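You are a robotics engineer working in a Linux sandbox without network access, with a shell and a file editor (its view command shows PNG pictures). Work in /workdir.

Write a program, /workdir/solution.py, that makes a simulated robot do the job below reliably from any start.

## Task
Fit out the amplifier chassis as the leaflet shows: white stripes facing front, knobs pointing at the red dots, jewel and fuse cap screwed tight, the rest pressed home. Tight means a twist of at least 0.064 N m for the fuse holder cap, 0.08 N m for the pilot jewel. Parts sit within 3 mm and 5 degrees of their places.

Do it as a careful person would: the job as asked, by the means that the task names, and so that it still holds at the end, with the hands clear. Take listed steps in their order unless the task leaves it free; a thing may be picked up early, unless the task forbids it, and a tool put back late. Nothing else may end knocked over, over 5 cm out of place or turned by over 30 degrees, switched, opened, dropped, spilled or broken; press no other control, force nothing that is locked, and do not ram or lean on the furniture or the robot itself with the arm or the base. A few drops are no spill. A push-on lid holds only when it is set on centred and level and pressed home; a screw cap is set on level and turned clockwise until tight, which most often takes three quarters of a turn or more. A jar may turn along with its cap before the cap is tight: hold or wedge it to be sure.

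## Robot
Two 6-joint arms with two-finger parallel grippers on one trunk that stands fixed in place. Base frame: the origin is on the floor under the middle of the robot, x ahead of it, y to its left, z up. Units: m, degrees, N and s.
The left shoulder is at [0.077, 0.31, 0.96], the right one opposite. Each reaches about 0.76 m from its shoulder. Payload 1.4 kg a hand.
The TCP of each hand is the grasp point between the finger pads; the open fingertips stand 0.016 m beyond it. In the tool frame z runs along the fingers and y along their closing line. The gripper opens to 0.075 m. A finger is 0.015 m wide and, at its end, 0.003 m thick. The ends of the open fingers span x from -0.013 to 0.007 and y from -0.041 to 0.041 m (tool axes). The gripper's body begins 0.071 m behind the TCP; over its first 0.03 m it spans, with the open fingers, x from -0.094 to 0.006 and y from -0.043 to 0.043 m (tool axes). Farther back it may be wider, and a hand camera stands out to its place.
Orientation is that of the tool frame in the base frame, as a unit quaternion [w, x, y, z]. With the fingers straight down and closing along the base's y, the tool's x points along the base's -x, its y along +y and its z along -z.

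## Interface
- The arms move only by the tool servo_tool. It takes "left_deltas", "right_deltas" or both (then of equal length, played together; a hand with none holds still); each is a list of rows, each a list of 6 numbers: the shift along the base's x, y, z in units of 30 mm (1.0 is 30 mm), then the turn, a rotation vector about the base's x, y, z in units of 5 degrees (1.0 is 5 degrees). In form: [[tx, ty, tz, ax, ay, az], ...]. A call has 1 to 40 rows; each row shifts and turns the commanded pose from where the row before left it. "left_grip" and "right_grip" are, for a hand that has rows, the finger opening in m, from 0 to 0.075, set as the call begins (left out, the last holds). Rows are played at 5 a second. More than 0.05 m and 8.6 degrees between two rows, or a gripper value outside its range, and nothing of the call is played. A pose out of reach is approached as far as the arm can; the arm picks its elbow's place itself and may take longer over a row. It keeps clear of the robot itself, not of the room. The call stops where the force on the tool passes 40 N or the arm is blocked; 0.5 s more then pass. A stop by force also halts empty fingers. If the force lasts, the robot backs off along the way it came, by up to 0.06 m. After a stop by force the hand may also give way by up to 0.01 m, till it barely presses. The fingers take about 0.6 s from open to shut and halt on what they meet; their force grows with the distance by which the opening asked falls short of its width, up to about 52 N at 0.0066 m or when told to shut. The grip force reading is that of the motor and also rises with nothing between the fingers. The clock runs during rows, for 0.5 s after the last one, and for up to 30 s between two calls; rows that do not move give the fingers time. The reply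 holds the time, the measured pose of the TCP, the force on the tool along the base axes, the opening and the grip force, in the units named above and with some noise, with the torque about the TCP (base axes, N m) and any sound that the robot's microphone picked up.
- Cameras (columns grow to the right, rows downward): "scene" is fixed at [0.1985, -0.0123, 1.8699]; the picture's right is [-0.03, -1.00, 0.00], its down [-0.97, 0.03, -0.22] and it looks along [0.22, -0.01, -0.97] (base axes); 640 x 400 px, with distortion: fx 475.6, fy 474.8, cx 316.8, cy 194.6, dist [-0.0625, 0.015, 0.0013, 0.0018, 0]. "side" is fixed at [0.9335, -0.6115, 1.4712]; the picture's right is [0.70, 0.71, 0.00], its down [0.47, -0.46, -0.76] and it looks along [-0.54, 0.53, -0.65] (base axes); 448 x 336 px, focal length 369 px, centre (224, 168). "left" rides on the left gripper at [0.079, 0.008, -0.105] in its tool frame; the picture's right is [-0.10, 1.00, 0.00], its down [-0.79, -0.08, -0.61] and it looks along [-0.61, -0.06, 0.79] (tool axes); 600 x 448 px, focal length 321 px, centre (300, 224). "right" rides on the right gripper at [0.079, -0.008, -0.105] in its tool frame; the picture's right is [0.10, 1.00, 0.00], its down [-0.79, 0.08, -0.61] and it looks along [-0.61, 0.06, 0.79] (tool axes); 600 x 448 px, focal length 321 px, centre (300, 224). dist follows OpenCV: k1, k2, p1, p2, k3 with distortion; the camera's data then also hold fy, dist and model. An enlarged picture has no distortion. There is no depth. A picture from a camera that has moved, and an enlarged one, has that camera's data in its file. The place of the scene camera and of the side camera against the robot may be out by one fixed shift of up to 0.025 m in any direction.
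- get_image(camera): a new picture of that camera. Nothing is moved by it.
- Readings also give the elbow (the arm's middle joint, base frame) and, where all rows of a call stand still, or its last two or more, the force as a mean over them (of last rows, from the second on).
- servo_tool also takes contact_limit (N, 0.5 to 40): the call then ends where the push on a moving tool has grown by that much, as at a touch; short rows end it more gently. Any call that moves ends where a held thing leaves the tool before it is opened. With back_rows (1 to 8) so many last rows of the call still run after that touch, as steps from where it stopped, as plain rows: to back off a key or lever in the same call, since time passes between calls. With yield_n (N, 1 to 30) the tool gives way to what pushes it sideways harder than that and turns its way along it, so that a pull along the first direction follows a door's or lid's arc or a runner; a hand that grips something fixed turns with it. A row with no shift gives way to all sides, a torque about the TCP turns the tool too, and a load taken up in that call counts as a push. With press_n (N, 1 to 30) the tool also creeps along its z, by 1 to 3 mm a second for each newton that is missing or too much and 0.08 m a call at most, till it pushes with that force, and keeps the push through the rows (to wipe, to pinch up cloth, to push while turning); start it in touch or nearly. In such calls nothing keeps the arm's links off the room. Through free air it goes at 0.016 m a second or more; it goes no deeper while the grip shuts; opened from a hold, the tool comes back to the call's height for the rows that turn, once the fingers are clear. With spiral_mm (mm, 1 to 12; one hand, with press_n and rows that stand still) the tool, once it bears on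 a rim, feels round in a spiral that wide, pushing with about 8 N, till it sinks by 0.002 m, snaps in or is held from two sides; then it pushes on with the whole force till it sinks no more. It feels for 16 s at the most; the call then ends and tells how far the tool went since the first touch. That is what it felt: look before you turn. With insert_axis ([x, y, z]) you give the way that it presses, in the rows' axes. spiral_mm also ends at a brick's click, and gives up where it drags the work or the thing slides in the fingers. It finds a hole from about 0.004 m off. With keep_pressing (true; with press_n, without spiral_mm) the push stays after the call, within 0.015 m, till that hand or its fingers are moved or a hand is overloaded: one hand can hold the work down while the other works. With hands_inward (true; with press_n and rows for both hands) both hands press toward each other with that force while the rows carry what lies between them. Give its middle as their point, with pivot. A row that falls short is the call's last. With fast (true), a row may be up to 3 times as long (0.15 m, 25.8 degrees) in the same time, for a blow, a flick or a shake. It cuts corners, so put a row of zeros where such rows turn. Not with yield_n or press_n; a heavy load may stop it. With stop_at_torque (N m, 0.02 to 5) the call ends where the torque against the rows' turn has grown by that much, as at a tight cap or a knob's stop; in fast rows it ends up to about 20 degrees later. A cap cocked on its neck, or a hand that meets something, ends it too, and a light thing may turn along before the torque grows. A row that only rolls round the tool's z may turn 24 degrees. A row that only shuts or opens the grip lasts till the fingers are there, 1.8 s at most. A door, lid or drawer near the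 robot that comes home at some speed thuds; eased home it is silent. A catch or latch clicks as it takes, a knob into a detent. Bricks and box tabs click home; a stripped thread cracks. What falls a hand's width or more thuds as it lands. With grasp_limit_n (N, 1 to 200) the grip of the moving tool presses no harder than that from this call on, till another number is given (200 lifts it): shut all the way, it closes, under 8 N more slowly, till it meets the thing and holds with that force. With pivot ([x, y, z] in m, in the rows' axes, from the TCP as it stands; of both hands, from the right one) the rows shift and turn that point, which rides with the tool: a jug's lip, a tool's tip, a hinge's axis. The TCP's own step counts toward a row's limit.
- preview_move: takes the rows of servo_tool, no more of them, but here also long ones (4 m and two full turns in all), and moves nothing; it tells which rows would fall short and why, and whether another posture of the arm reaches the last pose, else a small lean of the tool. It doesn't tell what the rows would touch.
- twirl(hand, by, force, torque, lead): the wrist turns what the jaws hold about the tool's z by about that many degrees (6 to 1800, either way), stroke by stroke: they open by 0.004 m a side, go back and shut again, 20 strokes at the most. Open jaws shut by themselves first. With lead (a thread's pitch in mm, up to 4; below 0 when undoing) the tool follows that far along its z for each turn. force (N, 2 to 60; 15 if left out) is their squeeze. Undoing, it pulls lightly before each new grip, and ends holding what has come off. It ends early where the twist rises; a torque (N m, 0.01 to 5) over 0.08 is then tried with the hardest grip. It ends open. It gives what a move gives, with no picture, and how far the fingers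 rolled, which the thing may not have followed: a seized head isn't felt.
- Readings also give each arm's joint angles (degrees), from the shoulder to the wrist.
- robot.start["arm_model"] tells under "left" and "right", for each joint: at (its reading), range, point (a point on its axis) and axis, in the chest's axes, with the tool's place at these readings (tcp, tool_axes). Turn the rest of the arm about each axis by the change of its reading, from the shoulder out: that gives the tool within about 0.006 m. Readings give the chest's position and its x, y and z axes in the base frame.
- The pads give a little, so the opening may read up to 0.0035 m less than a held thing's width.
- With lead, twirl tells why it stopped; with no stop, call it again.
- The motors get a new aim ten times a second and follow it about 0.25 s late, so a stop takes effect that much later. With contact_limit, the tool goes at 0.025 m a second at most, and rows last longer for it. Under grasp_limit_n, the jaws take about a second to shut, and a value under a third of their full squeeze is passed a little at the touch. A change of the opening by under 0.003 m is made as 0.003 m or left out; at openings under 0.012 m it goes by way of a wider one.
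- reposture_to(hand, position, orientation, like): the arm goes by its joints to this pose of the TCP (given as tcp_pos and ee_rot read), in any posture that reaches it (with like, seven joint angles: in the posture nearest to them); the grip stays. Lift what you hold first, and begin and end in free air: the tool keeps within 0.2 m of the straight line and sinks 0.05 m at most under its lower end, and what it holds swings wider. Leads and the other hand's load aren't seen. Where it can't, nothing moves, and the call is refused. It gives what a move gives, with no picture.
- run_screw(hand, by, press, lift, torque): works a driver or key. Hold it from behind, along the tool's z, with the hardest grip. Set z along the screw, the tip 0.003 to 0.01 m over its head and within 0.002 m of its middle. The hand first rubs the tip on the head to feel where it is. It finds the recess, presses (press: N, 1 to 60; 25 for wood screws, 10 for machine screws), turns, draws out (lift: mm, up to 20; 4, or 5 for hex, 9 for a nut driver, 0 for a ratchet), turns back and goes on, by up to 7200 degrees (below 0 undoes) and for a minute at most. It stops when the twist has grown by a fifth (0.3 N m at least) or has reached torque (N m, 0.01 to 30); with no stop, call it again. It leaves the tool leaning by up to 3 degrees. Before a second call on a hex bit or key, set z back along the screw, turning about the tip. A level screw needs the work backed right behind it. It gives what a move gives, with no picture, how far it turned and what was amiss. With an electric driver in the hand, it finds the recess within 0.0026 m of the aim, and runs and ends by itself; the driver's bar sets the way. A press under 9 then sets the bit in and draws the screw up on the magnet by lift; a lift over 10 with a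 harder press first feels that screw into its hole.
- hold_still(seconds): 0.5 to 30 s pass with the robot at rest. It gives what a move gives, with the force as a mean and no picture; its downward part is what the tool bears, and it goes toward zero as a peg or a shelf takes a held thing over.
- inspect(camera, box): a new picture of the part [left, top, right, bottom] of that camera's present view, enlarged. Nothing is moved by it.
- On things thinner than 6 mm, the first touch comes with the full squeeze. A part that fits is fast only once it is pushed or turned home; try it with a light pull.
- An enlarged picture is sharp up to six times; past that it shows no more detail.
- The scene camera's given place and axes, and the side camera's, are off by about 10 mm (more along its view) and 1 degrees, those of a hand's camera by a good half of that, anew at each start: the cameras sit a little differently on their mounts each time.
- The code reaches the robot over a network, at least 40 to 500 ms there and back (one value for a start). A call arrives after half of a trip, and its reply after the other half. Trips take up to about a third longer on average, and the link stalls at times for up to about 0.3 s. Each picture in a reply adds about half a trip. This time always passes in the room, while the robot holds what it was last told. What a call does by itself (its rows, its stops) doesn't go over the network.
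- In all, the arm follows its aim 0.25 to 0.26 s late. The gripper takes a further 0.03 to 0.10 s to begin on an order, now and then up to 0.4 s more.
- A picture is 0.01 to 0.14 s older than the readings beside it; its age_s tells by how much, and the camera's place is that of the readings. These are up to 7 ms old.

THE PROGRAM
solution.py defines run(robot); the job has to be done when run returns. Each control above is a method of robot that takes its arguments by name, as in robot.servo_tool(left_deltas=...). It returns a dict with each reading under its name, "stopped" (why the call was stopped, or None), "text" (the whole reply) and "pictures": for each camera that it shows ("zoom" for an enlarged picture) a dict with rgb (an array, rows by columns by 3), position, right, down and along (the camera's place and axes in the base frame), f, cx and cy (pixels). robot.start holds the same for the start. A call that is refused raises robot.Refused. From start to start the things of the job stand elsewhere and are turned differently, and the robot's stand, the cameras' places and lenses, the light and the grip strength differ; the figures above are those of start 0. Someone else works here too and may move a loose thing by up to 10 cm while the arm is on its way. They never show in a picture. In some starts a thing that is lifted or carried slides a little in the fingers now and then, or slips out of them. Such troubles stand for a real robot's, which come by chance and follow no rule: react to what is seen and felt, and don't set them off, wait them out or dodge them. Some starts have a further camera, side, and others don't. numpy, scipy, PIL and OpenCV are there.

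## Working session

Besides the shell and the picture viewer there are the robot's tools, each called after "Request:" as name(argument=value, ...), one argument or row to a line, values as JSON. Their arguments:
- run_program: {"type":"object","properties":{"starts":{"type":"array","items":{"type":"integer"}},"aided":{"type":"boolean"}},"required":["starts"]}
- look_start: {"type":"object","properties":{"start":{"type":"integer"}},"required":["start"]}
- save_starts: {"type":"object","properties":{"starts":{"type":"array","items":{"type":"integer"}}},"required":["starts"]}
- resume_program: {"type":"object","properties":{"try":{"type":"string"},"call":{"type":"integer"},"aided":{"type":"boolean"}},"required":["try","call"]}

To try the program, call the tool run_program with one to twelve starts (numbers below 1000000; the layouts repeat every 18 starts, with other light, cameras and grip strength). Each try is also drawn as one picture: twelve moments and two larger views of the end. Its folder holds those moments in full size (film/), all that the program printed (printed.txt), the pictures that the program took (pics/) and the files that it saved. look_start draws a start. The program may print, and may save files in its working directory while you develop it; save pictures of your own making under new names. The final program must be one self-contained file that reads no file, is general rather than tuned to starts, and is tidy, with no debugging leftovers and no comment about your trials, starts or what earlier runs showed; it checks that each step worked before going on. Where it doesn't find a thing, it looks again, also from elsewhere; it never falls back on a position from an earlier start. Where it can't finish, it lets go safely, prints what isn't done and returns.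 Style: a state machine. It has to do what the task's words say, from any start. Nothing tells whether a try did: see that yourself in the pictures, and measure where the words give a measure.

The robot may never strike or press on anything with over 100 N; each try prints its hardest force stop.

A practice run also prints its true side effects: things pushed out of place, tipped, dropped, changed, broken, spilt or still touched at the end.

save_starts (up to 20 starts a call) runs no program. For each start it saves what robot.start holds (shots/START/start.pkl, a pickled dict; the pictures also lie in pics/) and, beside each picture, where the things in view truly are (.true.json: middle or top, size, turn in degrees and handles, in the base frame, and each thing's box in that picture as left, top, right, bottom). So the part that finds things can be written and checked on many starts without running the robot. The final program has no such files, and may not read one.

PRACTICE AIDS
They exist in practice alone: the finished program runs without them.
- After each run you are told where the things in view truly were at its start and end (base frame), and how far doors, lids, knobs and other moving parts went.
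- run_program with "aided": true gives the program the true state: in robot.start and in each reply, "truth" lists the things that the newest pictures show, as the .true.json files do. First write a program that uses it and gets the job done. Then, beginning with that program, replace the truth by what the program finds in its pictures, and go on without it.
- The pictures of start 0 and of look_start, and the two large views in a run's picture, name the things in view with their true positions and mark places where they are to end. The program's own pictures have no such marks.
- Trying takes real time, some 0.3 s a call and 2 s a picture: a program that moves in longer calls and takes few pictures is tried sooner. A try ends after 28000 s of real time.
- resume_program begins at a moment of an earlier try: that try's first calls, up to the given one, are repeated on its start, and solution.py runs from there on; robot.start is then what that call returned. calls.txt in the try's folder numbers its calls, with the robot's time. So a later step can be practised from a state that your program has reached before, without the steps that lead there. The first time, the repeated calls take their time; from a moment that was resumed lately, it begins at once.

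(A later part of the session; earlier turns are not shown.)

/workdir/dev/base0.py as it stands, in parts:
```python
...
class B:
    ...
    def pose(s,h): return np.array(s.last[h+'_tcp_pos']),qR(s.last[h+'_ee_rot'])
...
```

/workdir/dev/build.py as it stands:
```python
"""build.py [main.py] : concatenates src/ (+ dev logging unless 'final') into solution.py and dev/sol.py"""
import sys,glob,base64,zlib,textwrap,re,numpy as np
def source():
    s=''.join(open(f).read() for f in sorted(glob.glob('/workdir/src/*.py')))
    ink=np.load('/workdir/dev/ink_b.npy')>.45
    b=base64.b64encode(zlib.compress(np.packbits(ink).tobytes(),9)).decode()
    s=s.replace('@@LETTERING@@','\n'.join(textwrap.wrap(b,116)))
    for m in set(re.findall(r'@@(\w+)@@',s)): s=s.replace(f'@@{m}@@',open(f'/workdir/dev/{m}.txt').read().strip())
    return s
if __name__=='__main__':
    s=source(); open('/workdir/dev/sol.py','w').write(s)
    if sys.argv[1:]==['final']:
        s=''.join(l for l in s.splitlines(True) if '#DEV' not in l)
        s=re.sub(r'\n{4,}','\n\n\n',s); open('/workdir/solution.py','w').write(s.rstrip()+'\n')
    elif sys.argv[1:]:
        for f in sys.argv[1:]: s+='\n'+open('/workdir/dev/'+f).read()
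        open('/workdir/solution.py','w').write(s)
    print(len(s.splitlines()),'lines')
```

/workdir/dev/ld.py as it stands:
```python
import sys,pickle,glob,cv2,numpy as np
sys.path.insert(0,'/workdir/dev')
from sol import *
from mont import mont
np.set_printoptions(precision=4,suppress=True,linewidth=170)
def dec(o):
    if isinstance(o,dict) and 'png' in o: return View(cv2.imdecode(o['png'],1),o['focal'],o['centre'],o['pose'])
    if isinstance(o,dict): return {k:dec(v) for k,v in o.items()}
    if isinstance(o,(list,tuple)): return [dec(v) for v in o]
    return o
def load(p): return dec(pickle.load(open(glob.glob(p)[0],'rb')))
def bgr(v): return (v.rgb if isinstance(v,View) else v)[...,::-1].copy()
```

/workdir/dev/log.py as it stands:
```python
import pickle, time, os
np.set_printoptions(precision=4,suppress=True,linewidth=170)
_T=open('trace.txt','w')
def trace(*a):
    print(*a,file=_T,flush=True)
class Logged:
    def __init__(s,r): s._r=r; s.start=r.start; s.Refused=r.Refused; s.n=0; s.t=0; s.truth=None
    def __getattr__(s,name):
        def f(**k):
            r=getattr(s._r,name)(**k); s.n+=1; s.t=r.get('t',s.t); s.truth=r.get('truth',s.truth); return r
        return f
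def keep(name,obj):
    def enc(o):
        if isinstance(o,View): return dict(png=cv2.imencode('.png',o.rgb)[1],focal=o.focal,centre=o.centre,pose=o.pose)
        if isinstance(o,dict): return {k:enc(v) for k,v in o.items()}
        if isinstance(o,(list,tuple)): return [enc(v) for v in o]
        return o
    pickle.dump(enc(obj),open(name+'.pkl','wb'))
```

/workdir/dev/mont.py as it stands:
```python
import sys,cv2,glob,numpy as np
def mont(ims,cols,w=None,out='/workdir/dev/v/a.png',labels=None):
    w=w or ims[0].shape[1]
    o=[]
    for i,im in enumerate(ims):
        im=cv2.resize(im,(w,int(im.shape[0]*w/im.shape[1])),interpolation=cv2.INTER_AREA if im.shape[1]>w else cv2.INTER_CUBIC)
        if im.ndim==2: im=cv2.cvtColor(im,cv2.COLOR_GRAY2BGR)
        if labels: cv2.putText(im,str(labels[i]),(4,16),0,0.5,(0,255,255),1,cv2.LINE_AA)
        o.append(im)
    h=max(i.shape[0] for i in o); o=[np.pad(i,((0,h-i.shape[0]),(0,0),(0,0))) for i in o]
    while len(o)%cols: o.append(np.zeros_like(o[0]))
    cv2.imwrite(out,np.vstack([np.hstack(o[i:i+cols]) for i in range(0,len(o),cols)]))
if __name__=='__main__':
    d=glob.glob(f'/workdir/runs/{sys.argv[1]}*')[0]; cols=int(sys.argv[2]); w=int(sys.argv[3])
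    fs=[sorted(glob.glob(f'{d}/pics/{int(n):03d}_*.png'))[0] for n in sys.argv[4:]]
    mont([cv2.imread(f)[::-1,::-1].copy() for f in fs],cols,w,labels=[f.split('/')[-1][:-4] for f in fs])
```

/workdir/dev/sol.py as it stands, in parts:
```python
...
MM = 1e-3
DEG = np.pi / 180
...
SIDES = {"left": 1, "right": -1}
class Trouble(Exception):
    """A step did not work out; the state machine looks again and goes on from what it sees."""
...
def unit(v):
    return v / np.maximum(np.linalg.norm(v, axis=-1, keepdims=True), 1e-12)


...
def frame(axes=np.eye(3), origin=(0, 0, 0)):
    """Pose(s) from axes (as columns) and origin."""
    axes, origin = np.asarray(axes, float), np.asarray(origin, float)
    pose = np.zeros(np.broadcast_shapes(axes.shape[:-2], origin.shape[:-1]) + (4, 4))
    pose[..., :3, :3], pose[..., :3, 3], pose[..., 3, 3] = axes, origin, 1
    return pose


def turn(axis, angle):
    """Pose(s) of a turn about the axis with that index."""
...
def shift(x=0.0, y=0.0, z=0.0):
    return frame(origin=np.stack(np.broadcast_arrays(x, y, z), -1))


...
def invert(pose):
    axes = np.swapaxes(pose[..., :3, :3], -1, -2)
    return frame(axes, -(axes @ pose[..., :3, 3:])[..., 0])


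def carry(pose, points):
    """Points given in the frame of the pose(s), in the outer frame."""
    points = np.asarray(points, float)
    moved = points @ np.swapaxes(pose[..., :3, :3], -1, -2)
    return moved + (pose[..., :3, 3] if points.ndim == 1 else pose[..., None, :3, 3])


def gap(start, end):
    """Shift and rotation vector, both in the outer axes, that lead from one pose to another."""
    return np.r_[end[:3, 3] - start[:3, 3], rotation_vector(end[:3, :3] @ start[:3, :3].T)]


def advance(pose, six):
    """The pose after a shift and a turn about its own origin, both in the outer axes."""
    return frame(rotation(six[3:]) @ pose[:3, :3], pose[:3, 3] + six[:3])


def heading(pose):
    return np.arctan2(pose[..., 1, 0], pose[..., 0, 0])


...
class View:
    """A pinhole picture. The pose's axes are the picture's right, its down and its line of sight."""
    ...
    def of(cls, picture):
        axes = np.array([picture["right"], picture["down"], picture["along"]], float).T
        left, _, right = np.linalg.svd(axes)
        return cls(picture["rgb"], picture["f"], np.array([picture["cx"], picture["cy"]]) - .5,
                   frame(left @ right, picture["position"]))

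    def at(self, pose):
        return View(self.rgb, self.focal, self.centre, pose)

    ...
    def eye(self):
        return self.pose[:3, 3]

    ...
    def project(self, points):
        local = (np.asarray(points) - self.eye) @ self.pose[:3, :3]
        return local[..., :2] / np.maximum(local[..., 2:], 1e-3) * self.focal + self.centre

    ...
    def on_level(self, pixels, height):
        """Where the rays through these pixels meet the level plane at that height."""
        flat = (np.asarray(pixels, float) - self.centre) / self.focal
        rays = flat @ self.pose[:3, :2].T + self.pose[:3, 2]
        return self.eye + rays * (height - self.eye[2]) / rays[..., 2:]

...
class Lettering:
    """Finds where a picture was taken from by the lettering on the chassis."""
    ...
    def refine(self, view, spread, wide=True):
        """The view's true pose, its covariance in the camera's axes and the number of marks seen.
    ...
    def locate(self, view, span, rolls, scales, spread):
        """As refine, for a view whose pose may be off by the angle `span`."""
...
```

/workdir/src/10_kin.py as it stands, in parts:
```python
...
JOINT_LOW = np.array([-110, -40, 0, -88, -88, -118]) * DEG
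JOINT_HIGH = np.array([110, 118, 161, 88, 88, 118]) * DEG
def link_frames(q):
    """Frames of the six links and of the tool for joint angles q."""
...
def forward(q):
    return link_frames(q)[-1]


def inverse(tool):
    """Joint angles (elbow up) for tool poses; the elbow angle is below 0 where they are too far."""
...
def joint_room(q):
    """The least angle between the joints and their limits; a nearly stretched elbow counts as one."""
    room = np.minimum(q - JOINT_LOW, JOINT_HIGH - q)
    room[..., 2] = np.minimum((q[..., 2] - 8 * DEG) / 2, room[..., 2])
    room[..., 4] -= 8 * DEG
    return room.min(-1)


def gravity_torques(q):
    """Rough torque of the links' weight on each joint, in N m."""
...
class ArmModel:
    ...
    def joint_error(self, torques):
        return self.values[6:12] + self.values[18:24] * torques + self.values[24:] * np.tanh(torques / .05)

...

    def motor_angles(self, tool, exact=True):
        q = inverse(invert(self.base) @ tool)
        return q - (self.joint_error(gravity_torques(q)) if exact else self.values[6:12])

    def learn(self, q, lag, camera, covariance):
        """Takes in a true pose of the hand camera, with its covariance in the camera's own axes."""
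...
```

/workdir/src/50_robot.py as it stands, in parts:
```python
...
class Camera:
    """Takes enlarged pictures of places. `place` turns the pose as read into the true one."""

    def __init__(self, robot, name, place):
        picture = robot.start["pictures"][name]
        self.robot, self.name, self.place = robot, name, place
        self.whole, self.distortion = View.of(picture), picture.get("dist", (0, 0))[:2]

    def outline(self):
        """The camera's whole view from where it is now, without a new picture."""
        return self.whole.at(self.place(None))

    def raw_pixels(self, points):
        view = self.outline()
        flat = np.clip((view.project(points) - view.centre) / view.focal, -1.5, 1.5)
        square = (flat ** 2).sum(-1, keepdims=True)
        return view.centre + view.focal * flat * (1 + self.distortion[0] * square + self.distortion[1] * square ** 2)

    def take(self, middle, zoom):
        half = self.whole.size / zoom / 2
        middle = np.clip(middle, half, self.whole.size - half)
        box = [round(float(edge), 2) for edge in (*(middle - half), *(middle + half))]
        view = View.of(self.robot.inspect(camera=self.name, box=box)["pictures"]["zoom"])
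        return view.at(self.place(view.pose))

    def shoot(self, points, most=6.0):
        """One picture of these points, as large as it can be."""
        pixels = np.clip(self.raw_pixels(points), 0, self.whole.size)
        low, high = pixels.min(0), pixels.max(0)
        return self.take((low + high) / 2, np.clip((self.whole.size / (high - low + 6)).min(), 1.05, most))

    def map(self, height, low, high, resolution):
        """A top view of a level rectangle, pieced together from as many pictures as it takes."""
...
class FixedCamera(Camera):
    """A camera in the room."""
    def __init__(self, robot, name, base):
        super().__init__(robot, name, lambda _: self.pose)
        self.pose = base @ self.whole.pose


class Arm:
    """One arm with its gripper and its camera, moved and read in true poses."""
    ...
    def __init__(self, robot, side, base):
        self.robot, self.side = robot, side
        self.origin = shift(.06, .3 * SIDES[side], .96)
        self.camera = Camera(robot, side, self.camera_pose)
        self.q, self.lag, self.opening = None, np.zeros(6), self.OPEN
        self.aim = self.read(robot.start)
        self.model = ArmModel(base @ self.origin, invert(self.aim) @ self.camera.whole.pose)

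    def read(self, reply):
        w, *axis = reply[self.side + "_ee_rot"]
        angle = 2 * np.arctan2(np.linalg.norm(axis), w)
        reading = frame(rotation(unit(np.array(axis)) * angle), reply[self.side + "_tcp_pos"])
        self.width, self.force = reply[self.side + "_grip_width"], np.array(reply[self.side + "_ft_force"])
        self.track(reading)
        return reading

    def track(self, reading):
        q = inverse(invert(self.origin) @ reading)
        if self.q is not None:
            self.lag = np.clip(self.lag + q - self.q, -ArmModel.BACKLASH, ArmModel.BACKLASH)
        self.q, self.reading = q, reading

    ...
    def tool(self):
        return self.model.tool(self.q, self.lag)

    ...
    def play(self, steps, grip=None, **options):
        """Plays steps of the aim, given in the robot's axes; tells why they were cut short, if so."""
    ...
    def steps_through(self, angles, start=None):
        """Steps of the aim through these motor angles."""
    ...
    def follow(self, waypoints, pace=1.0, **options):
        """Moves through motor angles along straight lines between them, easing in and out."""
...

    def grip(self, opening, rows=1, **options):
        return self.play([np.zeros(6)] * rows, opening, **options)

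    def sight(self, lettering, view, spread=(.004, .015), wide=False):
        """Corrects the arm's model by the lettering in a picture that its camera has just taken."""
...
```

```bash
cd /workdir && cat > dev/geo0.py <<'E'
from ld import *
from scipy.ndimage import map_coordinates
S=[load(f'/workdir/runs/006_start{k}/survey.pkl') for k in (0,11)]
V=[s[c]['table'] for s in S for c in('scene','side')]
def circ(x,y,z,r,n=60):
    a=np.linspace(0,2*np.pi,n,endpoint=False); return np.c_[x+r*np.cos(a),y+r*np.sin(a),z+0*a]*MM
def crop(v,P,half=40,k=5):
    c=v.project(np.array(P)*MM); M=np.array([[k,0,half*k-k*c[0]],[0,k,half*k-k*c[1]]])
    im=cv2.warpAffine(bgr(v),M,(2*half*k,2*half*k),flags=cv2.INTER_CUBIC)
    return im,lambda p:(v.project(p)@M[:,:2].T+M[:,2])
def fitc(p0):
    p=np.array(p0,float)
    for rad in(2,1,.7):
        obs=[]
        for v in V:
            g=cv2.GaussianBlur(v.rgb.astype(np.float32),(0,0),.7); t=np.linspace(-rad,rad,21)
            px=np.array([v.project(circ(*p[:3],p[3]+d)) for d in t])
            pr=np.stack([map_coordinates(g[...,c],[px[...,1],px[...,0]],order=3) for c in range(3)],-1)
            gr=np.linalg.norm(np.gradient(pr,axis=0),axis=-1); i=gr.argmax(0); w=gr.max(0)*(i>0)*(i<20)
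            obs.append((px[i,np.arange(60)],unit(px[-1]-px[0]),np.minimum(w/np.percentile(w,70),1)))
        f=lambda q:np.concatenate([((v.project(circ(*q))-o)*n).sum(1)*w for v,(o,n,w) in zip(V,obs)])
        p=least_squares(f,p,loss='cauchy',f_scale=.3).x
    return p
if __name__=='__main__':
    ims=[]
    for n,p in dict(rect=(62,50,16,10),recto=(62,50,16,17),p1=(62,-12,16,10),p2=(62,-74,16,10),cap=(-10,125,16,10),pre1=(0,20,13,6.5),pre1o=(0,20,13,10.5),pre2=(0,-43,13,6.5),pre3=(0,-106,13,6.5),pil=(-62,75,14,4.5),pilo=(-62,75,14,7.5),fuse=(-67,150,14,3.5)).items():
        q=fitc(p); print(n,q.round(2))
        if n in('rect','pre1o','pilo','fuse'):
          for v in V[:2]:
            im,pr=crop(v,q[:3],45,4); cv2.polylines(im,[(pr(circ(*q))*16).astype(np.int32)],True,(0,255,0),1,cv2.LINE_AA,4); ims.append(im)
    mont(ims,4)
E
cd dev && python3 geo0.py
```

```text
rect [60.11 50.01 12.6  10.17]
recto [60.13 49.96 12.22 16.76]
p1 [ 60.08 -12.01  12.59  10.15]
p2 [ 60.07 -74.03  12.61  10.16]
cap [-11.99 125.03  12.49  10.2 ]/workdir/dev/geo0.py:20: RuntimeWarning: divide by zero encountered in divide
  obs.append((px[i,np.arange(60)],unit(px[-1]-px[0]),np.minimum(w/np.percentile(w,70),1)))
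/workdir/dev/geo0.py:20: RuntimeWarning: invalid value encountered in divide
  obs.append((px[i,np.arange(60)],unit(px[-1]-px[0]),np.minimum(w/np.percentile(w,70),1)))
Traceback (most recent call last):
  File "/workdir/dev/geo0.py", line 27, in <module>
    q=fitc(p); print(n,q.round(2))
  File "/workdir/dev/geo0.py", line 22, in fitc
    p=least_squares(f,p,loss='cauchy',f_scale=.3).x
      ~~~~~~~~~~~~~^^^^^^^^^^^^^^^^^^^^^^^^^^^^^^
ValueError: Residuals are not finite in the initial point.
```

View /workdir/dev/v/a.png

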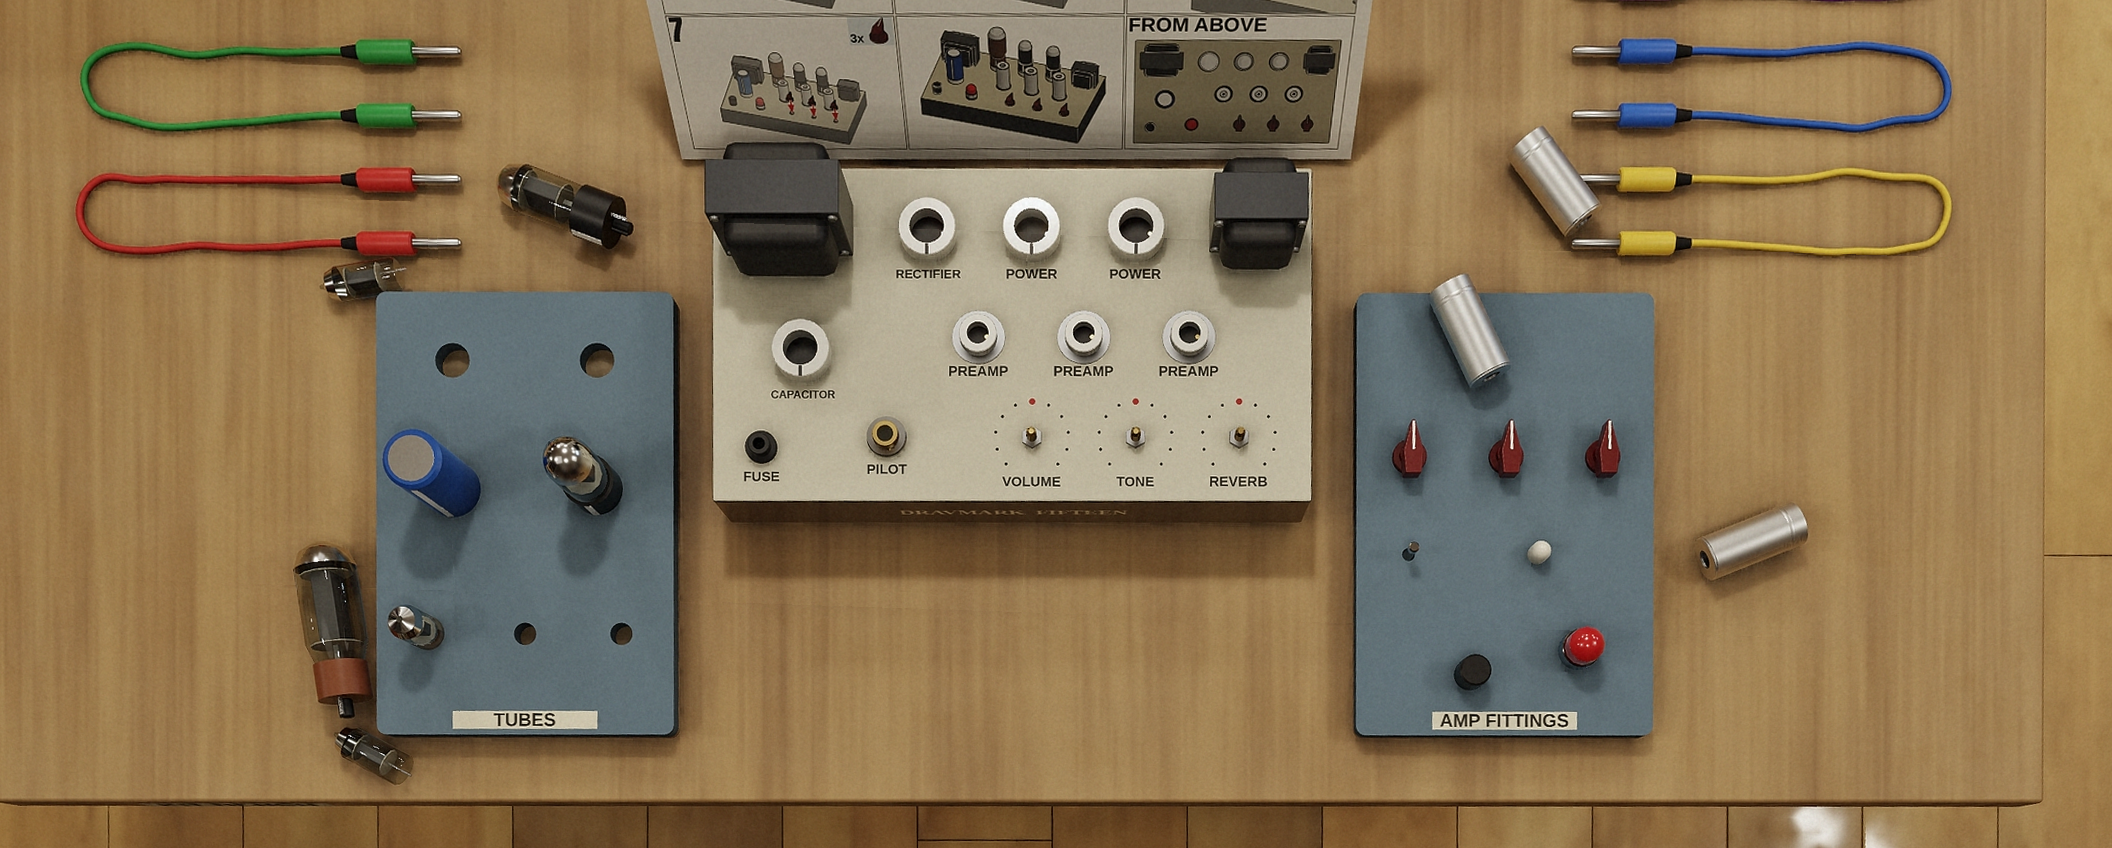

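```bash
cd /workdir/dev && sed -i 's|w/np.percentile(w,70)|w/(1+np.percentile(w,70))|; s|pre1=(0,20,13,6.5),pre1o=(0,20,13,10.5),pre2=(0,-43,13,6.5),pre3=(0,-106,13,6.5),pil=(-62,75,14,4.5),pilo=(-62,75,14,7.5),fuse=(-67,150,14,3.5)|pre1=(-2,20,12,6.5),pre1o=(-2,20,12,11),pre2=(-2,-43,12,6.5),pre3=(-2,-106,12,6.5),pil=(-64,75,14,4.5),pilo=(-64,75,14,7.5),fuse=(-69,150,14,3.5)|' geo0.py && python3 geo0.py
```

```text
rect [60.11 50.01 12.6  10.17]
recto [60.13 49.96 12.22 16.76]
p1 [ 60.08 -12.01  12.59  10.15]
p2 [ 60.07 -74.03  12.61  10.16]
cap [-11.99 125.03  12.49  10.2 ]
pre1 [-2.02 20.02  9.01  6.4 ]
pre1o [-1.98 20.05  8.4  11.21]
pre2 [ -2.05 -43.01   9.03   6.38]
pre3 [  -2.06 -106.02    9.04    6.37]
pil [-62.9   74.61  12.37   4.85]
pilo [-62.5   74.56  14.18   8.08]
fuse [-68.78 149.44  12.28   3.59]
```

View /workdir/dev/v/a.png

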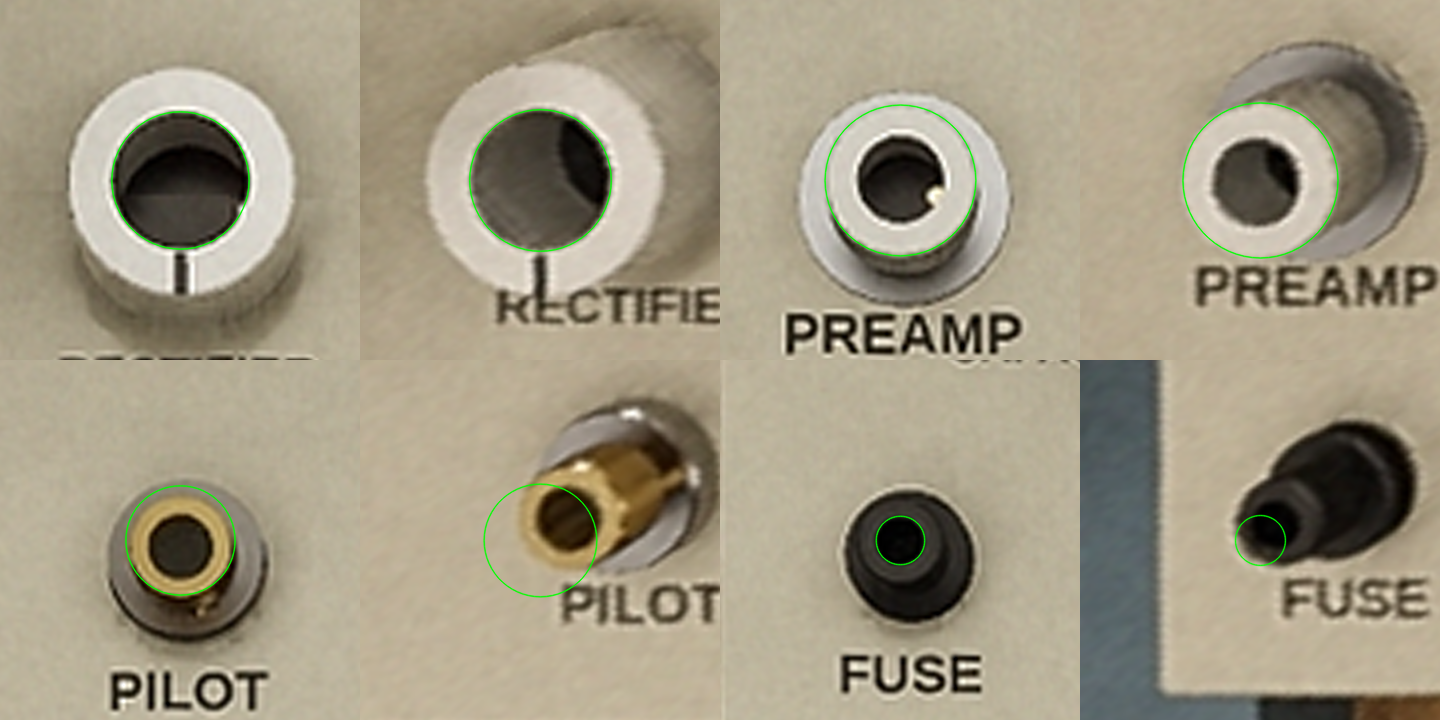

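```bash
cd /workdir/dev && cat > geo1.py <<'E'
import geo0
from geo0 import *
for n,p in dict(pil=(-62,75,10,4.7),pilo=(-62,75,10,7.5),fuse=(-66,150,10,3.6),fuseo=(-66,150,10,6.5)).items(): print(n,fitc(p).round(2))
geo0.V=V[:2]
sc,sd=V[:2]
def tri(a,b):
    A=[];B=[]
    for v,p in((sc,a),(sd,b)):
        d=unit(v.on_level(p,0)-v.eye); P=np.eye(3)-np.outer(d,d); A.append(P); B.append(P@v.eye)
    x=np.linalg.lstsq(np.vstack(A),np.concatenate(B),rcond=None)[0]; return (x*1000).round(1),np.abs(sc.project(x)-a).max().round(1)
for n,a,b,r in(('hole',(452,360),(426,338),10.3),('ph',(525,634),(498,612),6.5),('ph',(621,634),(595,612),6.5)):
    x=tri(a,b)[0]; print(n,fitc([*x,r]).round(2))
for n,a,b in(('trL fl',(705,214),(499,340)),('trL bl',(705,159),(499,281)),('trL fr',(840,215),(640,339)),('trR fl',(1216,219),(1060,325)),('trR br',(1308,173),(1158,276)),('plate fr',(1311,500),(1236,537)),('chassis foot fr',(1294,521),(1291,483)),('board r',(1351,158),(1346,119)),('shaft',(1031,430),(928,488)),('traytop R br',(1653,294),(1633,268)),('traytop R fl',(1356,736),(1336,711)),('traytop L fl',(377,735),(350,713)),('traytop L fr',(677,735),(647,713))): print(n,tri(a,b))
print(sc.on_level([(1000,800)],-.052)*1000, sd.on_level([(1000,751)],-.052)*1000)
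s=S[0]
print(s['scene']['base'][:3,3],s['side']['base'][:3,3])
E
python3 geo1.py
```

```text
pil [-62.11  75.02   9.91   4.8 ]
pilo [-61.84  74.92  10.11   7.54]
fuse [-68.07 150.05   9.93   3.53]
fuseo [-67.47 149.82   9.79   6.5 ]
hole [ -1.79 349.6  -39.87  10.61]
ph [-171.81  304.41  -39.71    6.8 ]
ph [-171.85  244.56  -39.74    6.8 ]
trL fl (array([ 46.3, 170.8,  60.8]), np.float64(0.4))
trL bl (array([ 77.6, 170.9,  60.6]), np.float64(0.6))
trL fr (array([46.4, 94.9, 60.7]), np.float64(1.5))
trR fl (array([  48.5, -118.9,   49.2]), np.float64(0.7))
trR br (array([  75. , -171.7,   48.7]), np.float64(0.5))
plate fr (array([ -99.4, -179.7,   -0.7]), np.float64(0.1))
chassis foot fr (array([ -99.5, -176.5,  -53.9]), np.float64(1.9))
board r (array([ 129.8, -211.7,  -54.4]), np.float64(0.8))
shaft (array([-61.8, -12.3,  13.3]), np.float64(0.3))
traytop R br (array([  40.2, -397.8,  -42.7]), np.float64(0.0))
traytop R fl (array([-235.3, -212.9,  -42.7]), np.float64(0.2))
traytop L fl (array([-234.7,  396.6,  -40.2]), np.float64(0.3))
traytop L fr (array([-234.3,  210.4,  -39.2]), np.float64(1.3))
[[-274.1809    9.5815  -52.    ]] [[-268.1214    4.3389  -52.    ]]
[-0.5748 -0.0457 -0.7901] [-0.5937 -0.056  -0.7843]
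```

```bash
cd /workdir && cat > src/30_room.py <<'E'
# ---------------------------------------------------------------------------------------------
# What stands in the arms' way
# ---------------------------------------------------------------------------------------------

TABLE, TRAY = -57 * MM, -41 * MM


@dataclass
class Solid:
    """A box, widened all round its own z by a radius; a cylinder is such a box without width."""
    pose: np.ndarray
    half: np.ndarray
    radius: float = 0.0

    @classmethod
    def box(cls, low, high, pose=np.eye(4)):
        low, high = np.array(low) * MM, np.array(high) * MM
        return cls(pose @ shift(*(low + high) / 2), (high - low) / 2)

    @classmethod
    def cylinder(cls, pose, radius, foot, top):
        return cls(pose @ shift(z=(foot + top) / 2), np.array([0, 0, (top - foot) / 2]), radius)

    def moved(self, motion):
        return Solid(motion @ self.pose, self.half, self.radius)

    def distance(self, points):
        x, y, z = np.moveaxis(np.abs((points - self.pose[:3, 3]) @ self.pose[:3, :3]) - self.half, -1, 0)
        side = np.hypot(np.maximum(x, 0), np.maximum(y, 0)) + np.minimum(np.maximum(x, y), 0) - self.radius
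        return np.hypot(np.maximum(side, 0), np.maximum(z, 0)) + np.minimum(np.maximum(side, z), 0)

    def bounds(self):
        axes = np.abs(self.pose[:3, :3])
        reach = axes @ self.half + self.radius * np.hypot(axes[:, 0], axes[:, 1])
        return self.pose[:3, 3] - reach, self.pose[:3, 3] + reach


def clearance(balls, solids, horizon=.02):
    """The least distance, up to the horizon, between each set of balls (x, y, z, radius) and the solids."""
    least = np.minimum(balls[..., 2] - balls[..., 3] - TABLE, horizon).ravel()
    flat = balls.reshape(-1, 4)
    if len(flat):
        low, high = (flat[:, :3] - flat[:, 3:] - horizon).T.copy(), (flat[:, :3] + flat[:, 3:] + horizon).T.copy()
        lowest, highest = low.min(1), high.max(1)
        for solid in solids:
            start, end = solid.bounds()
            if (lowest < end).all() and (highest > start).all():
                near = np.flatnonzero((low[2] < end[2]) & (low[1] < end[1]) & (high[1] > start[1])
                                      & (low[0] < end[0]) & (high[0] > start[0]))
                least[near] = np.minimum(least[near], solid.distance(flat[near, :3]) - flat[near, 3])
    return least.reshape(balls.shape[:-1]).min(-1, initial=horizon)


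def carry_balls(poses, balls):
    centres = carry(poses, balls[:, :3])
    return np.concatenate([centres, np.broadcast_to(balls[:, 3:], centres.shape[:-1] + (1,))], -1)


# Balls that fill a finger (y from its pad outwards) and the rest of the hand, in the tool's frame.
FINGER = MM * np.array([(x, radius, z, radius) for z, radius, row in [
    (14.5, 1.5, (5.5, 1, -3.5)), (11, 2, (5, -7)), (7, 2.5, (4.5, -3, -10)), (-1, 3.5, (3.5, -7, -17)),
    (-11, 5, (2, -12, -25)), (-23, 7, (0, -17, -34)), (-38, 11, (-4, -26, -48)), (-55, 14, (-7, -32, -57, -82)),
] for x in row])
BODY = MM * np.array([(x, y, -73, 19) for x in (-9, -34, -59, -83) for y in (-26, 0, 26)] + [
    (-44, 0, -105, 35), (-44, 0, -135, 35), (-44, 0, -166, 44), (5, 0, -122, 15), (30, 0, -125, 15),
    (56, 0, -128, 15), (88, 0, -128, 26), (80, 0, -112, 21)])


def hand_balls(opening):
    finger = FINGER + (0, opening / 2, 0, 0)
    return np.vstack([finger, finger * (1, -1, 1, 1), BODY])


def arm_balls(base, q):
    """Balls along the upper arm, the forearm and the wrist."""
    _, upper, fore, pitch, *_ = link_frames(q)
    rows = [(upper, (0, .09, .18), .06), (fore, (0, .06, .12, .18), .055), (pitch, (0, .06), .05)]
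    return np.concatenate([carry_balls(base @ link, np.array([(0, 0, z, radius) for z in heights]))
                           for link, heights, radius in rows], -2)


# The chassis: where its sockets are, how high they stand and how wide they are.
OCTAL_SOCKETS = [(60, 50), (60, -12), (60, -74), (-12, 125)]
NOVAL_SOCKETS = [(-2, 20), (-2, -43), (-2, -106)]
SHAFTS = [(-62, -12), (-62, -74), (-62, -136)]
PILOT, FUSE_HOLDER = (-62, 75), (-68, 150)
CHASSIS = [
    Solid.box((-100, -180, -57), (100, 180, 0)),
    Solid.box((27, 93, 0), (97, 173, 62)),
    Solid.box((33, -174, 0), (91, -117, 50)),
    Solid.box((128, -215, -57), (300, 215, 0)),
    Solid.box((0, -215, 0), (100, 215, 400), shift(.128, 0, TABLE) @ turn(1, 15 * DEG)),
] + [Solid.cylinder(shift(x * MM, y * MM), radius * MM, 0, height * MM) for places, radius, height in [
    (OCTAL_SOCKETS, 17, 12.5), (NOVAL_SOCKETS, 11.2, 9), (SHAFTS, 4, 14), ([PILOT], 8, 10), ([FUSE_HOLDER], 7, 10),
] for x, y in places]


E
python3 - <<'E'
import re
p='/workdir/src/50_robot.py'; s=open(p).read()
s=s.replace('''    """Takes enlarged pictures of places. `place` turns the pose as read into the true one."""

    def __init__(self, robot, name, place):
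        picture = robot.start["pictures"][name]
        self.robot, self.name, self.place = robot, name, place
        self.whole, self.distortion = View.of(picture), picture.get("dist", (0, 0))[:2]

    def outline(self):
        """The camera's whole view from where it is now, without a new picture."""
        return self.whole.at(self.place(None))
''','''    """Takes enlarged pictures of places."""

    def __init__(self, robot, name):
        picture = robot.start["pictures"][name]
        self.robot, self.name = robot, name
        self.whole, self.distortion = View.of(picture), picture.get("dist", (0, 0))[:2]

    def place(self, read=None):
        """The camera's true pose, given the one that came with its latest picture."""
        raise NotImplementedError

    def outline(self):
        """The camera's whole view from where it is now, without a new picture."""
        return self.whole.at(self.place())
''')
s=s.replace('''        super().__init__(robot, name, lambda _: self.pose)
        self.pose = base @ self.whole.pose
''','''        super().__init__(robot, name)
        self.pose = base @ self.whole.pose

    def place(self, read=None):
        return self.pose

    def register(self, lettering):
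        """Finds the camera's true pose by the lettering; tells whether that worked."""
        ahead = carry(self.pose @ invert(self.whole.pose), (.58, 0, 0))[:2]
        view = self.map(0, ahead - (.2, .42), ahead + (.2, .42), 1200)
        found = lettering.locate(view, .26, np.arange(-15, 16, 3) * DEG, [1], (.03, .03))
        if found:
            self.pose = found[0] @ invert(view.pose) @ self.pose
            view = self.map(0, (-.1, -.17), (.05, .17), 2400)
            found = lettering.refine(view, (.05, .05), False)
        if found:
            self.pose = found[0] @ invert(view.pose) @ self.pose
        return bool(found)


class HandCamera(Camera):
    def __init__(self, robot, arm):
        super().__init__(robot, arm.side)
        self.arm = arm

    def place(self, read=None):
        if read is not None:
            self.arm.track(read @ invert(self.arm.model.nominal_mount))
        return self.arm.tool @ self.arm.model.mount
''')
s=s.replace("Camera(robot, side, self.camera_pose)","HandCamera(robot, self)")
s=re.sub(r"    def camera_pose\(self, read\):.*?model.mount\n\n","",s,flags=re.S)
s=s.replace('''    def grip(self, opening''','''    def glide(self, tool, speed=.06, **options):
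        """Moves along a straight line to a true pose, allowing for how far the arm rests off its aim."""
        start = self.tool
        whole = gap(start, tool)
        count = int(max(np.linalg.norm(whole[:3]), .25 * np.linalg.norm(whole[3:])) / (.2 * speed)) + 1
        tools = np.array([advance(start, whole * (i + 1) / count) for i in range(count)])
        slack = inverse(invert(self.origin) @ self.aim) - self.model.motor_angles(start)
        return self.play(self.steps_through(self.model.motor_angles(tools) + slack), **options)

    def settle(self, tool, tolerance=.4 * MM, tries=5):
        """Shifts the aim till the tool rests at a true pose; tells how far it is still off."""
        for attempt in range(tries + 1):
            off = gap(self.tool, tool)
            trace("settle", attempt, off[:3] / MM, off[3:] / DEG)  #DEV
            error = max(np.linalg.norm(off[:3]), .06 * np.linalg.norm(off[3:]))
            if error < tolerance or attempt == tries:
                return error
            self.glide(tool)

    def balls(self, q, load=None):
        """Balls that fill the hand, what it holds and the arm at these motor angles."""
        hand = hand_balls(self.opening if load is None else self.width)
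        held = carry_balls(self.model.tool(q), hand if load is None else np.vstack([hand, load]))
        return np.concatenate([held, arm_balls(self.model.base, q)], -2)

    def route(self, goal, solids, load=None):
        """Waypoints to motor angles that keep clear of the solids, with as little rise as will do."""
        def raised(q, rise):
            return np.clip(q + np.array([0, -1, 0, .6, 0, 0]) * rise * DEG, JOINT_LOW + 2 * DEG, JOINT_HIGH - 2 * DEG)

        ends = np.array([self.q, goal])
        tight = clearance(self.balls(ends, load), solids)
        rises = (0, 4, 8, 13, 19, 26, 35)
        for first, second in sorted(((a, b) for a in rises for b in rises), key=lambda pair: sum(pair) + max(pair)):
            corners = np.array([self.q, raised(self.q, first), raised(goal, second), goal])
            path = np.concatenate([np.linspace(a, b, 2 + int(np.abs(b - a).max() / (1.5 * DEG)))
                                   for a, b in zip(corners, corners[1:])])
            balls = self.balls(path, load)
            away = np.linalg.norm(balls[:, None, 0, :3] - balls[[0, -1], 0, :3], axis=-1)
            if (clearance(balls, solids) >= np.minimum((tight + .15 * away).min(1) - 1.5 * MM, .015)).all():
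                return corners[1:]
        return None

    def outlooks(self, target, distances, solids, count=4000):
        """Motor angles at which the camera has the target beside the fingers, and its poses there."""
        low, high = (-np.pi, 0, -np.pi, 12 * DEG, distances[0]), (np.pi, 70 * DEG, np.pi, 24 * DEG, distances[1])
        yaw, pitch, roll, tilt, distance = np.random.default_rng(0).uniform(low, high, (count, 5)).T
        axes = turn(2, yaw) @ turn(1, np.pi - pitch) @ turn(2, roll)
        cameras = axes @ self.model.mount @ turn(0, tilt)
        eyes = target - cameras[:, :3, 2] * distance[:, None]
        q = self.model.motor_angles(shift(*(eyes - cameras[:, :3, 3]).T) @ axes)
        able = joint_room(q) > 8 * DEG
        able[able] = clearance(self.balls(q[able]), solids, .04) > .035
        return q[able], eyes[able]

    def grip(self, opening''')
s=s.replace('''        hand = hand_balls(self.opening if load is None else self.width)''','''        hand = hand_balls(self.opening if load is None else self.width)''')
open(p,'w').write(s)
p='/workdir/src/10_kin.py'; s=open(p).read()
s=s.replace('''    def motor_angles(self, tool, exact=True):
        q = inverse(invert(self.base) @ tool)
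        return q - (self.joint_error(gravity_torques(q)) if exact else self.values[6:12])''','''    def motor_angles(self, tool, exact=True):
        q = inverse(invert(self.base) @ tool)
        rough = q - self.values[6:12]
        return q - self.joint_error(gravity_torques(rough)) if exact else rough''')
open(p,'w').write(s)
E
cat >> dev/log.py <<'E'
class _P(pickle.Pickler):
    def persistent_id(s,o):
        if isinstance(o,Logged): return 'robot'
        if isinstance(o,type) and globals().get(o.__name__) is o: return 'class:'+o.__name__
        if type(o).__name__=='Kind': return 'kind:'+o.name
        if isinstance(o,Lettering): return 'lettering'
def save_state(name,obj):
    with open(name+'.state','wb') as f: _P(f).dump(obj)
def load_state(path,robot):
    import glob
    class U(pickle.Unpickler):
        def persistent_load(s,i):
            if i=='robot': return robot
            if i=='lettering': return Lettering()
            k,n=i.split(':'); return globals()[n] if k=='class' else KINDS[n]
    return U(open(glob.glob('/workdir/runs/'+path+'.state')[0],'rb')).load()
def aimed(yaw,pitch,roll=0): return turn(2,yaw)@turn(1,np.pi-pitch)@turn(2,roll)
E
cat > dev/m_cal.py <<'E'
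def park(a): return np.radians([85*SIDES[a.side],-5,75,60,0,0])
def go(a,q,solids,**k):
    r=a.route(q,solids,**k)
    if r is None: raise Trouble('no route')
    return a.follow(r)
def calibrate(a,L,solids,n=8):
    target=np.array([-.03,0,0]); q,eyes=a.outlooks(target,(.2,.34),solids,12000)
    d=np.linalg.norm(eyes-target,axis=1); el=np.arcsin(eyes[:,2]/d)
    ok=(el>22*DEG)&(np.abs(q[:,4])<60*DEG)&(np.abs(q[:,5])<85*DEG); q,d,el,eyes=q[ok],d[ok],el[ok],eyes[ok]
    first=np.argmin(np.abs(el-60*DEG)+8*np.abs(d-.26)+.2*np.abs(q[:,4:]).sum(1))
    trace(a.side,'cands',len(q),'first',q[first]/DEG,d[first],el[first]/DEG)
    go(a,q[first],solids)
    v=a.camera.take(a.camera.whole.centre,1.05)
    f=L.locate(v,.22,np.arange(-8,9,4)*DEG,[.92,1,1.08],(.03,.1))
    if not f: raise Trouble('first')
    a.model.learn(a.q,a.lag,*f[:2]); seen=[a.q]
    for i in range(n):
        q,eyes=a.outlooks(target,(.18,.36),solids,12000)
        d=np.linalg.norm(eyes-target,axis=1); el=np.arcsin(eyes[:,2]/d)
        q=q[(el>20*DEG)&(np.abs(q[:,4])<60*DEG)&(np.abs(q[:,5])<85*DEG)]
        D=np.linalg.norm((q[:,None]-np.array(seen))*[1,1,1,1,1,.6],axis=-1)
        k=np.argmax(np.minimum(D.min(1),.35+.3*i)-.25*D[:,-1])
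        go(a,q[k],solids); seen.append(a.q)
        v=a.camera.shoot(L.points); pre=a.tool
        f=a.sight(L,v,(.015,.05),True)
        trace(i,'t',round(a.robot.t,1),(q[k]/DEG).round(),f and f[2],(gap(pre,a.tool)*[1e3,1e3,1e3,57.3,57.3,57.3]).round(2))
    trace((a.model.values*np.r_[[1e3]*3,[57.3]*9,[1e3]*3,[57.3]*15]).round(2))
def run(robot):
    robot=Logged(robot); base=shift(-.585,0,-.797); L=Lettering()
    arms=[Arm(robot,s,base) for s in SIDES]
    for a in arms: a.follow([park(a)])
    cam=FixedCamera(robot,'scene',base)
    if not cam.register(L): print('not registered'); return
    base=cam.pose@invert(cam.whole.pose); base=frame(turn(2,heading(base))[:3,:3],base[:3,3])
    for a in arms: a.model.nominal_base=base@a.origin
    out=dict(base=base,table=cam.map(-.046,base[:2,3]+(.27,-.64),base[:2,3]+(.80,.68),1600),truth=robot.truth,close=[])
    solids=CHASSIS+[Solid.box((-300,200,-57),(150,600,50)),Solid.box((-300,-600,-57),(150,-200,0))]
    for a in arms:
        calibrate(a,L,solids)
        B=a.model.base@invert(a.origin); out[a.side]=B
        for t in out['truth']:
            c=np.array(t['centre'])
            if (c[1]-.05)*SIDES[a.side]<0 or 'lead' in t['name']: continue
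            p=c-(.585,-base[1,3],.797)
            q,eyes=a.outlooks(p,(.17,.25),solids)
            if not len(q): trace('no outlook',t['name']); continue
            el=np.arcsin(unit(eyes-p)[:,2]); k=np.argmin(np.abs(el-45*DEG)+.5*np.abs(q-a.q).max(1))
            go(a,q[k],solids); r=max(t['size'])/2+.014
            out['close'].append(dict(name=t['name'],p=p,view=a.camera.shoot(p+r*np.r_[np.eye(3),-np.eye(3)])))
        if a.side=='left':
            T=shift(-.15,.1,.06)@aimed(-.4,50*DEG); go(a,a.model.motor_angles(T),solids); a.settle(T,.1*MM,6)
            for d in ((.002,0,0),(0,.002,0),(0,0,-.002),(0,-.001,0),(0,0,-.02)):
                T=shift(*d)@T; trace('step',d); a.settle(T,.15*MM,4)
        go(a,park(a),solids)
    trace('end',robot.n,robot.t)
    keep('survey',out); save_state('cal',dict(arms=arms,cam=cam,n=robot.n))
E
python3 dev/build.py log.py m_cal.py && python3 -c "
from dev.ld import *
import time
q=np.radians([[0,30,70,40,0,0]]*1000); b=carry_balls(shift(-.52,.25,.16)@forward(q),hand_balls(.05)); t=time.time(); print(clearance(b,CHASSIS)[:2],time.time()-t,b.shape)"
```

```text
874 lines
[0.02 0.02] 0.0034303665161132812 (1000, 68, 4)
```

Request:
run_program(
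  starts=[0],
  aided=true,
)

```text
start 0: the program ran to its end; ended at 126 s after 111 calls; force stops 0; side effects: none; picture: runs/007_start0/film.png
truly, at the start (base frame, m): mains fuse middle [0.463, -0.195, 0.761], turned -90.0 degrees; rectifier tube middle [0.415, 0.473, 0.758], turned -171.0 degrees; power tube middle [0.681, 0.33, 0.755], turned -14.0 degrees; power tube middle [0.503, 0.31, 0.791], turned -90.0 degrees; preamp tube middle [0.413, 0.415, 0.779], turned -90.0 degrees; preamp tube middle [0.339, 0.452, 0.75], turned 62.0 degrees; preamp tube middle [0.636, 0.457, 0.75], turned 100.0 degrees; tube shield middle [0.597, -0.23, 0.77], turned -65.0 degrees; tube shield middle [0.695, -0.286, 0.754], turned 127.0 degrees; tube shield middle [0.472, -0.409, 0.754], turned 22.0 degrees; can capacitor middle [0.503, 0.4, 0.786], turned -90.0 degrees; pilot bulb middle [0.463, -0.275, 0.76], turned -90.0 degrees; fuse holder cap middle [0.388, -0.233, 0.766], turned 76.0 degrees; pilot jewel middle [0.403, -0.3, 0.772], turned -90.0 degrees; pointer knob middle [0.525, -0.195, 0.765], turned -90.0 degrees; pointer knob middle [0.525, -0.255, 0.765], turned -90.0 degrees
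truly, at the end (base frame, m): rectifier tube middle [0.415, 0.473, 0.758], turned -171.0 degrees; power tube middle [0.681, 0.33, 0.755], turned -14.0 degrees; power tube middle [0.503, 0.31, 0.791], turned -90.0 degrees; preamp tube middle [0.413, 0.415, 0.779], turned -90.0 degrees; preamp tube middle [0.339, 0.452, 0.75], turned 62.0 degrees; preamp tube middle [0.636, 0.457, 0.75], turned 100.0 degrees; tube shield middle [0.597, -0.23, 0.77], turned -65.0 degrees; tube shield middle [0.695, -0.286, 0.754], turned 127.0 degrees; tube shield middle [0.472, -0.409, 0.754], turned 22.0 degrees; can capacitor middle [0.503, 0.4, 0.786], turned -90.0 degrees; pilot bulb middle [0.463, -0.275, 0.76], turned -90.0 degrees; fuse holder cap middle [0.388, -0.233, 0.766], turned 76.0 degrees; pilot jewel middle [0.403, -0.3, 0.772], turned -90.0 degrees; pointer knob middle [0.525, -0.195, 0.765], turned -90.0 degrees; pointer knob middle [0.525, -0.255, 0.765], turned -90.0 degrees; pointer knob middle [0.525, -0.315, 0.765], turned -90.0 degrees
```

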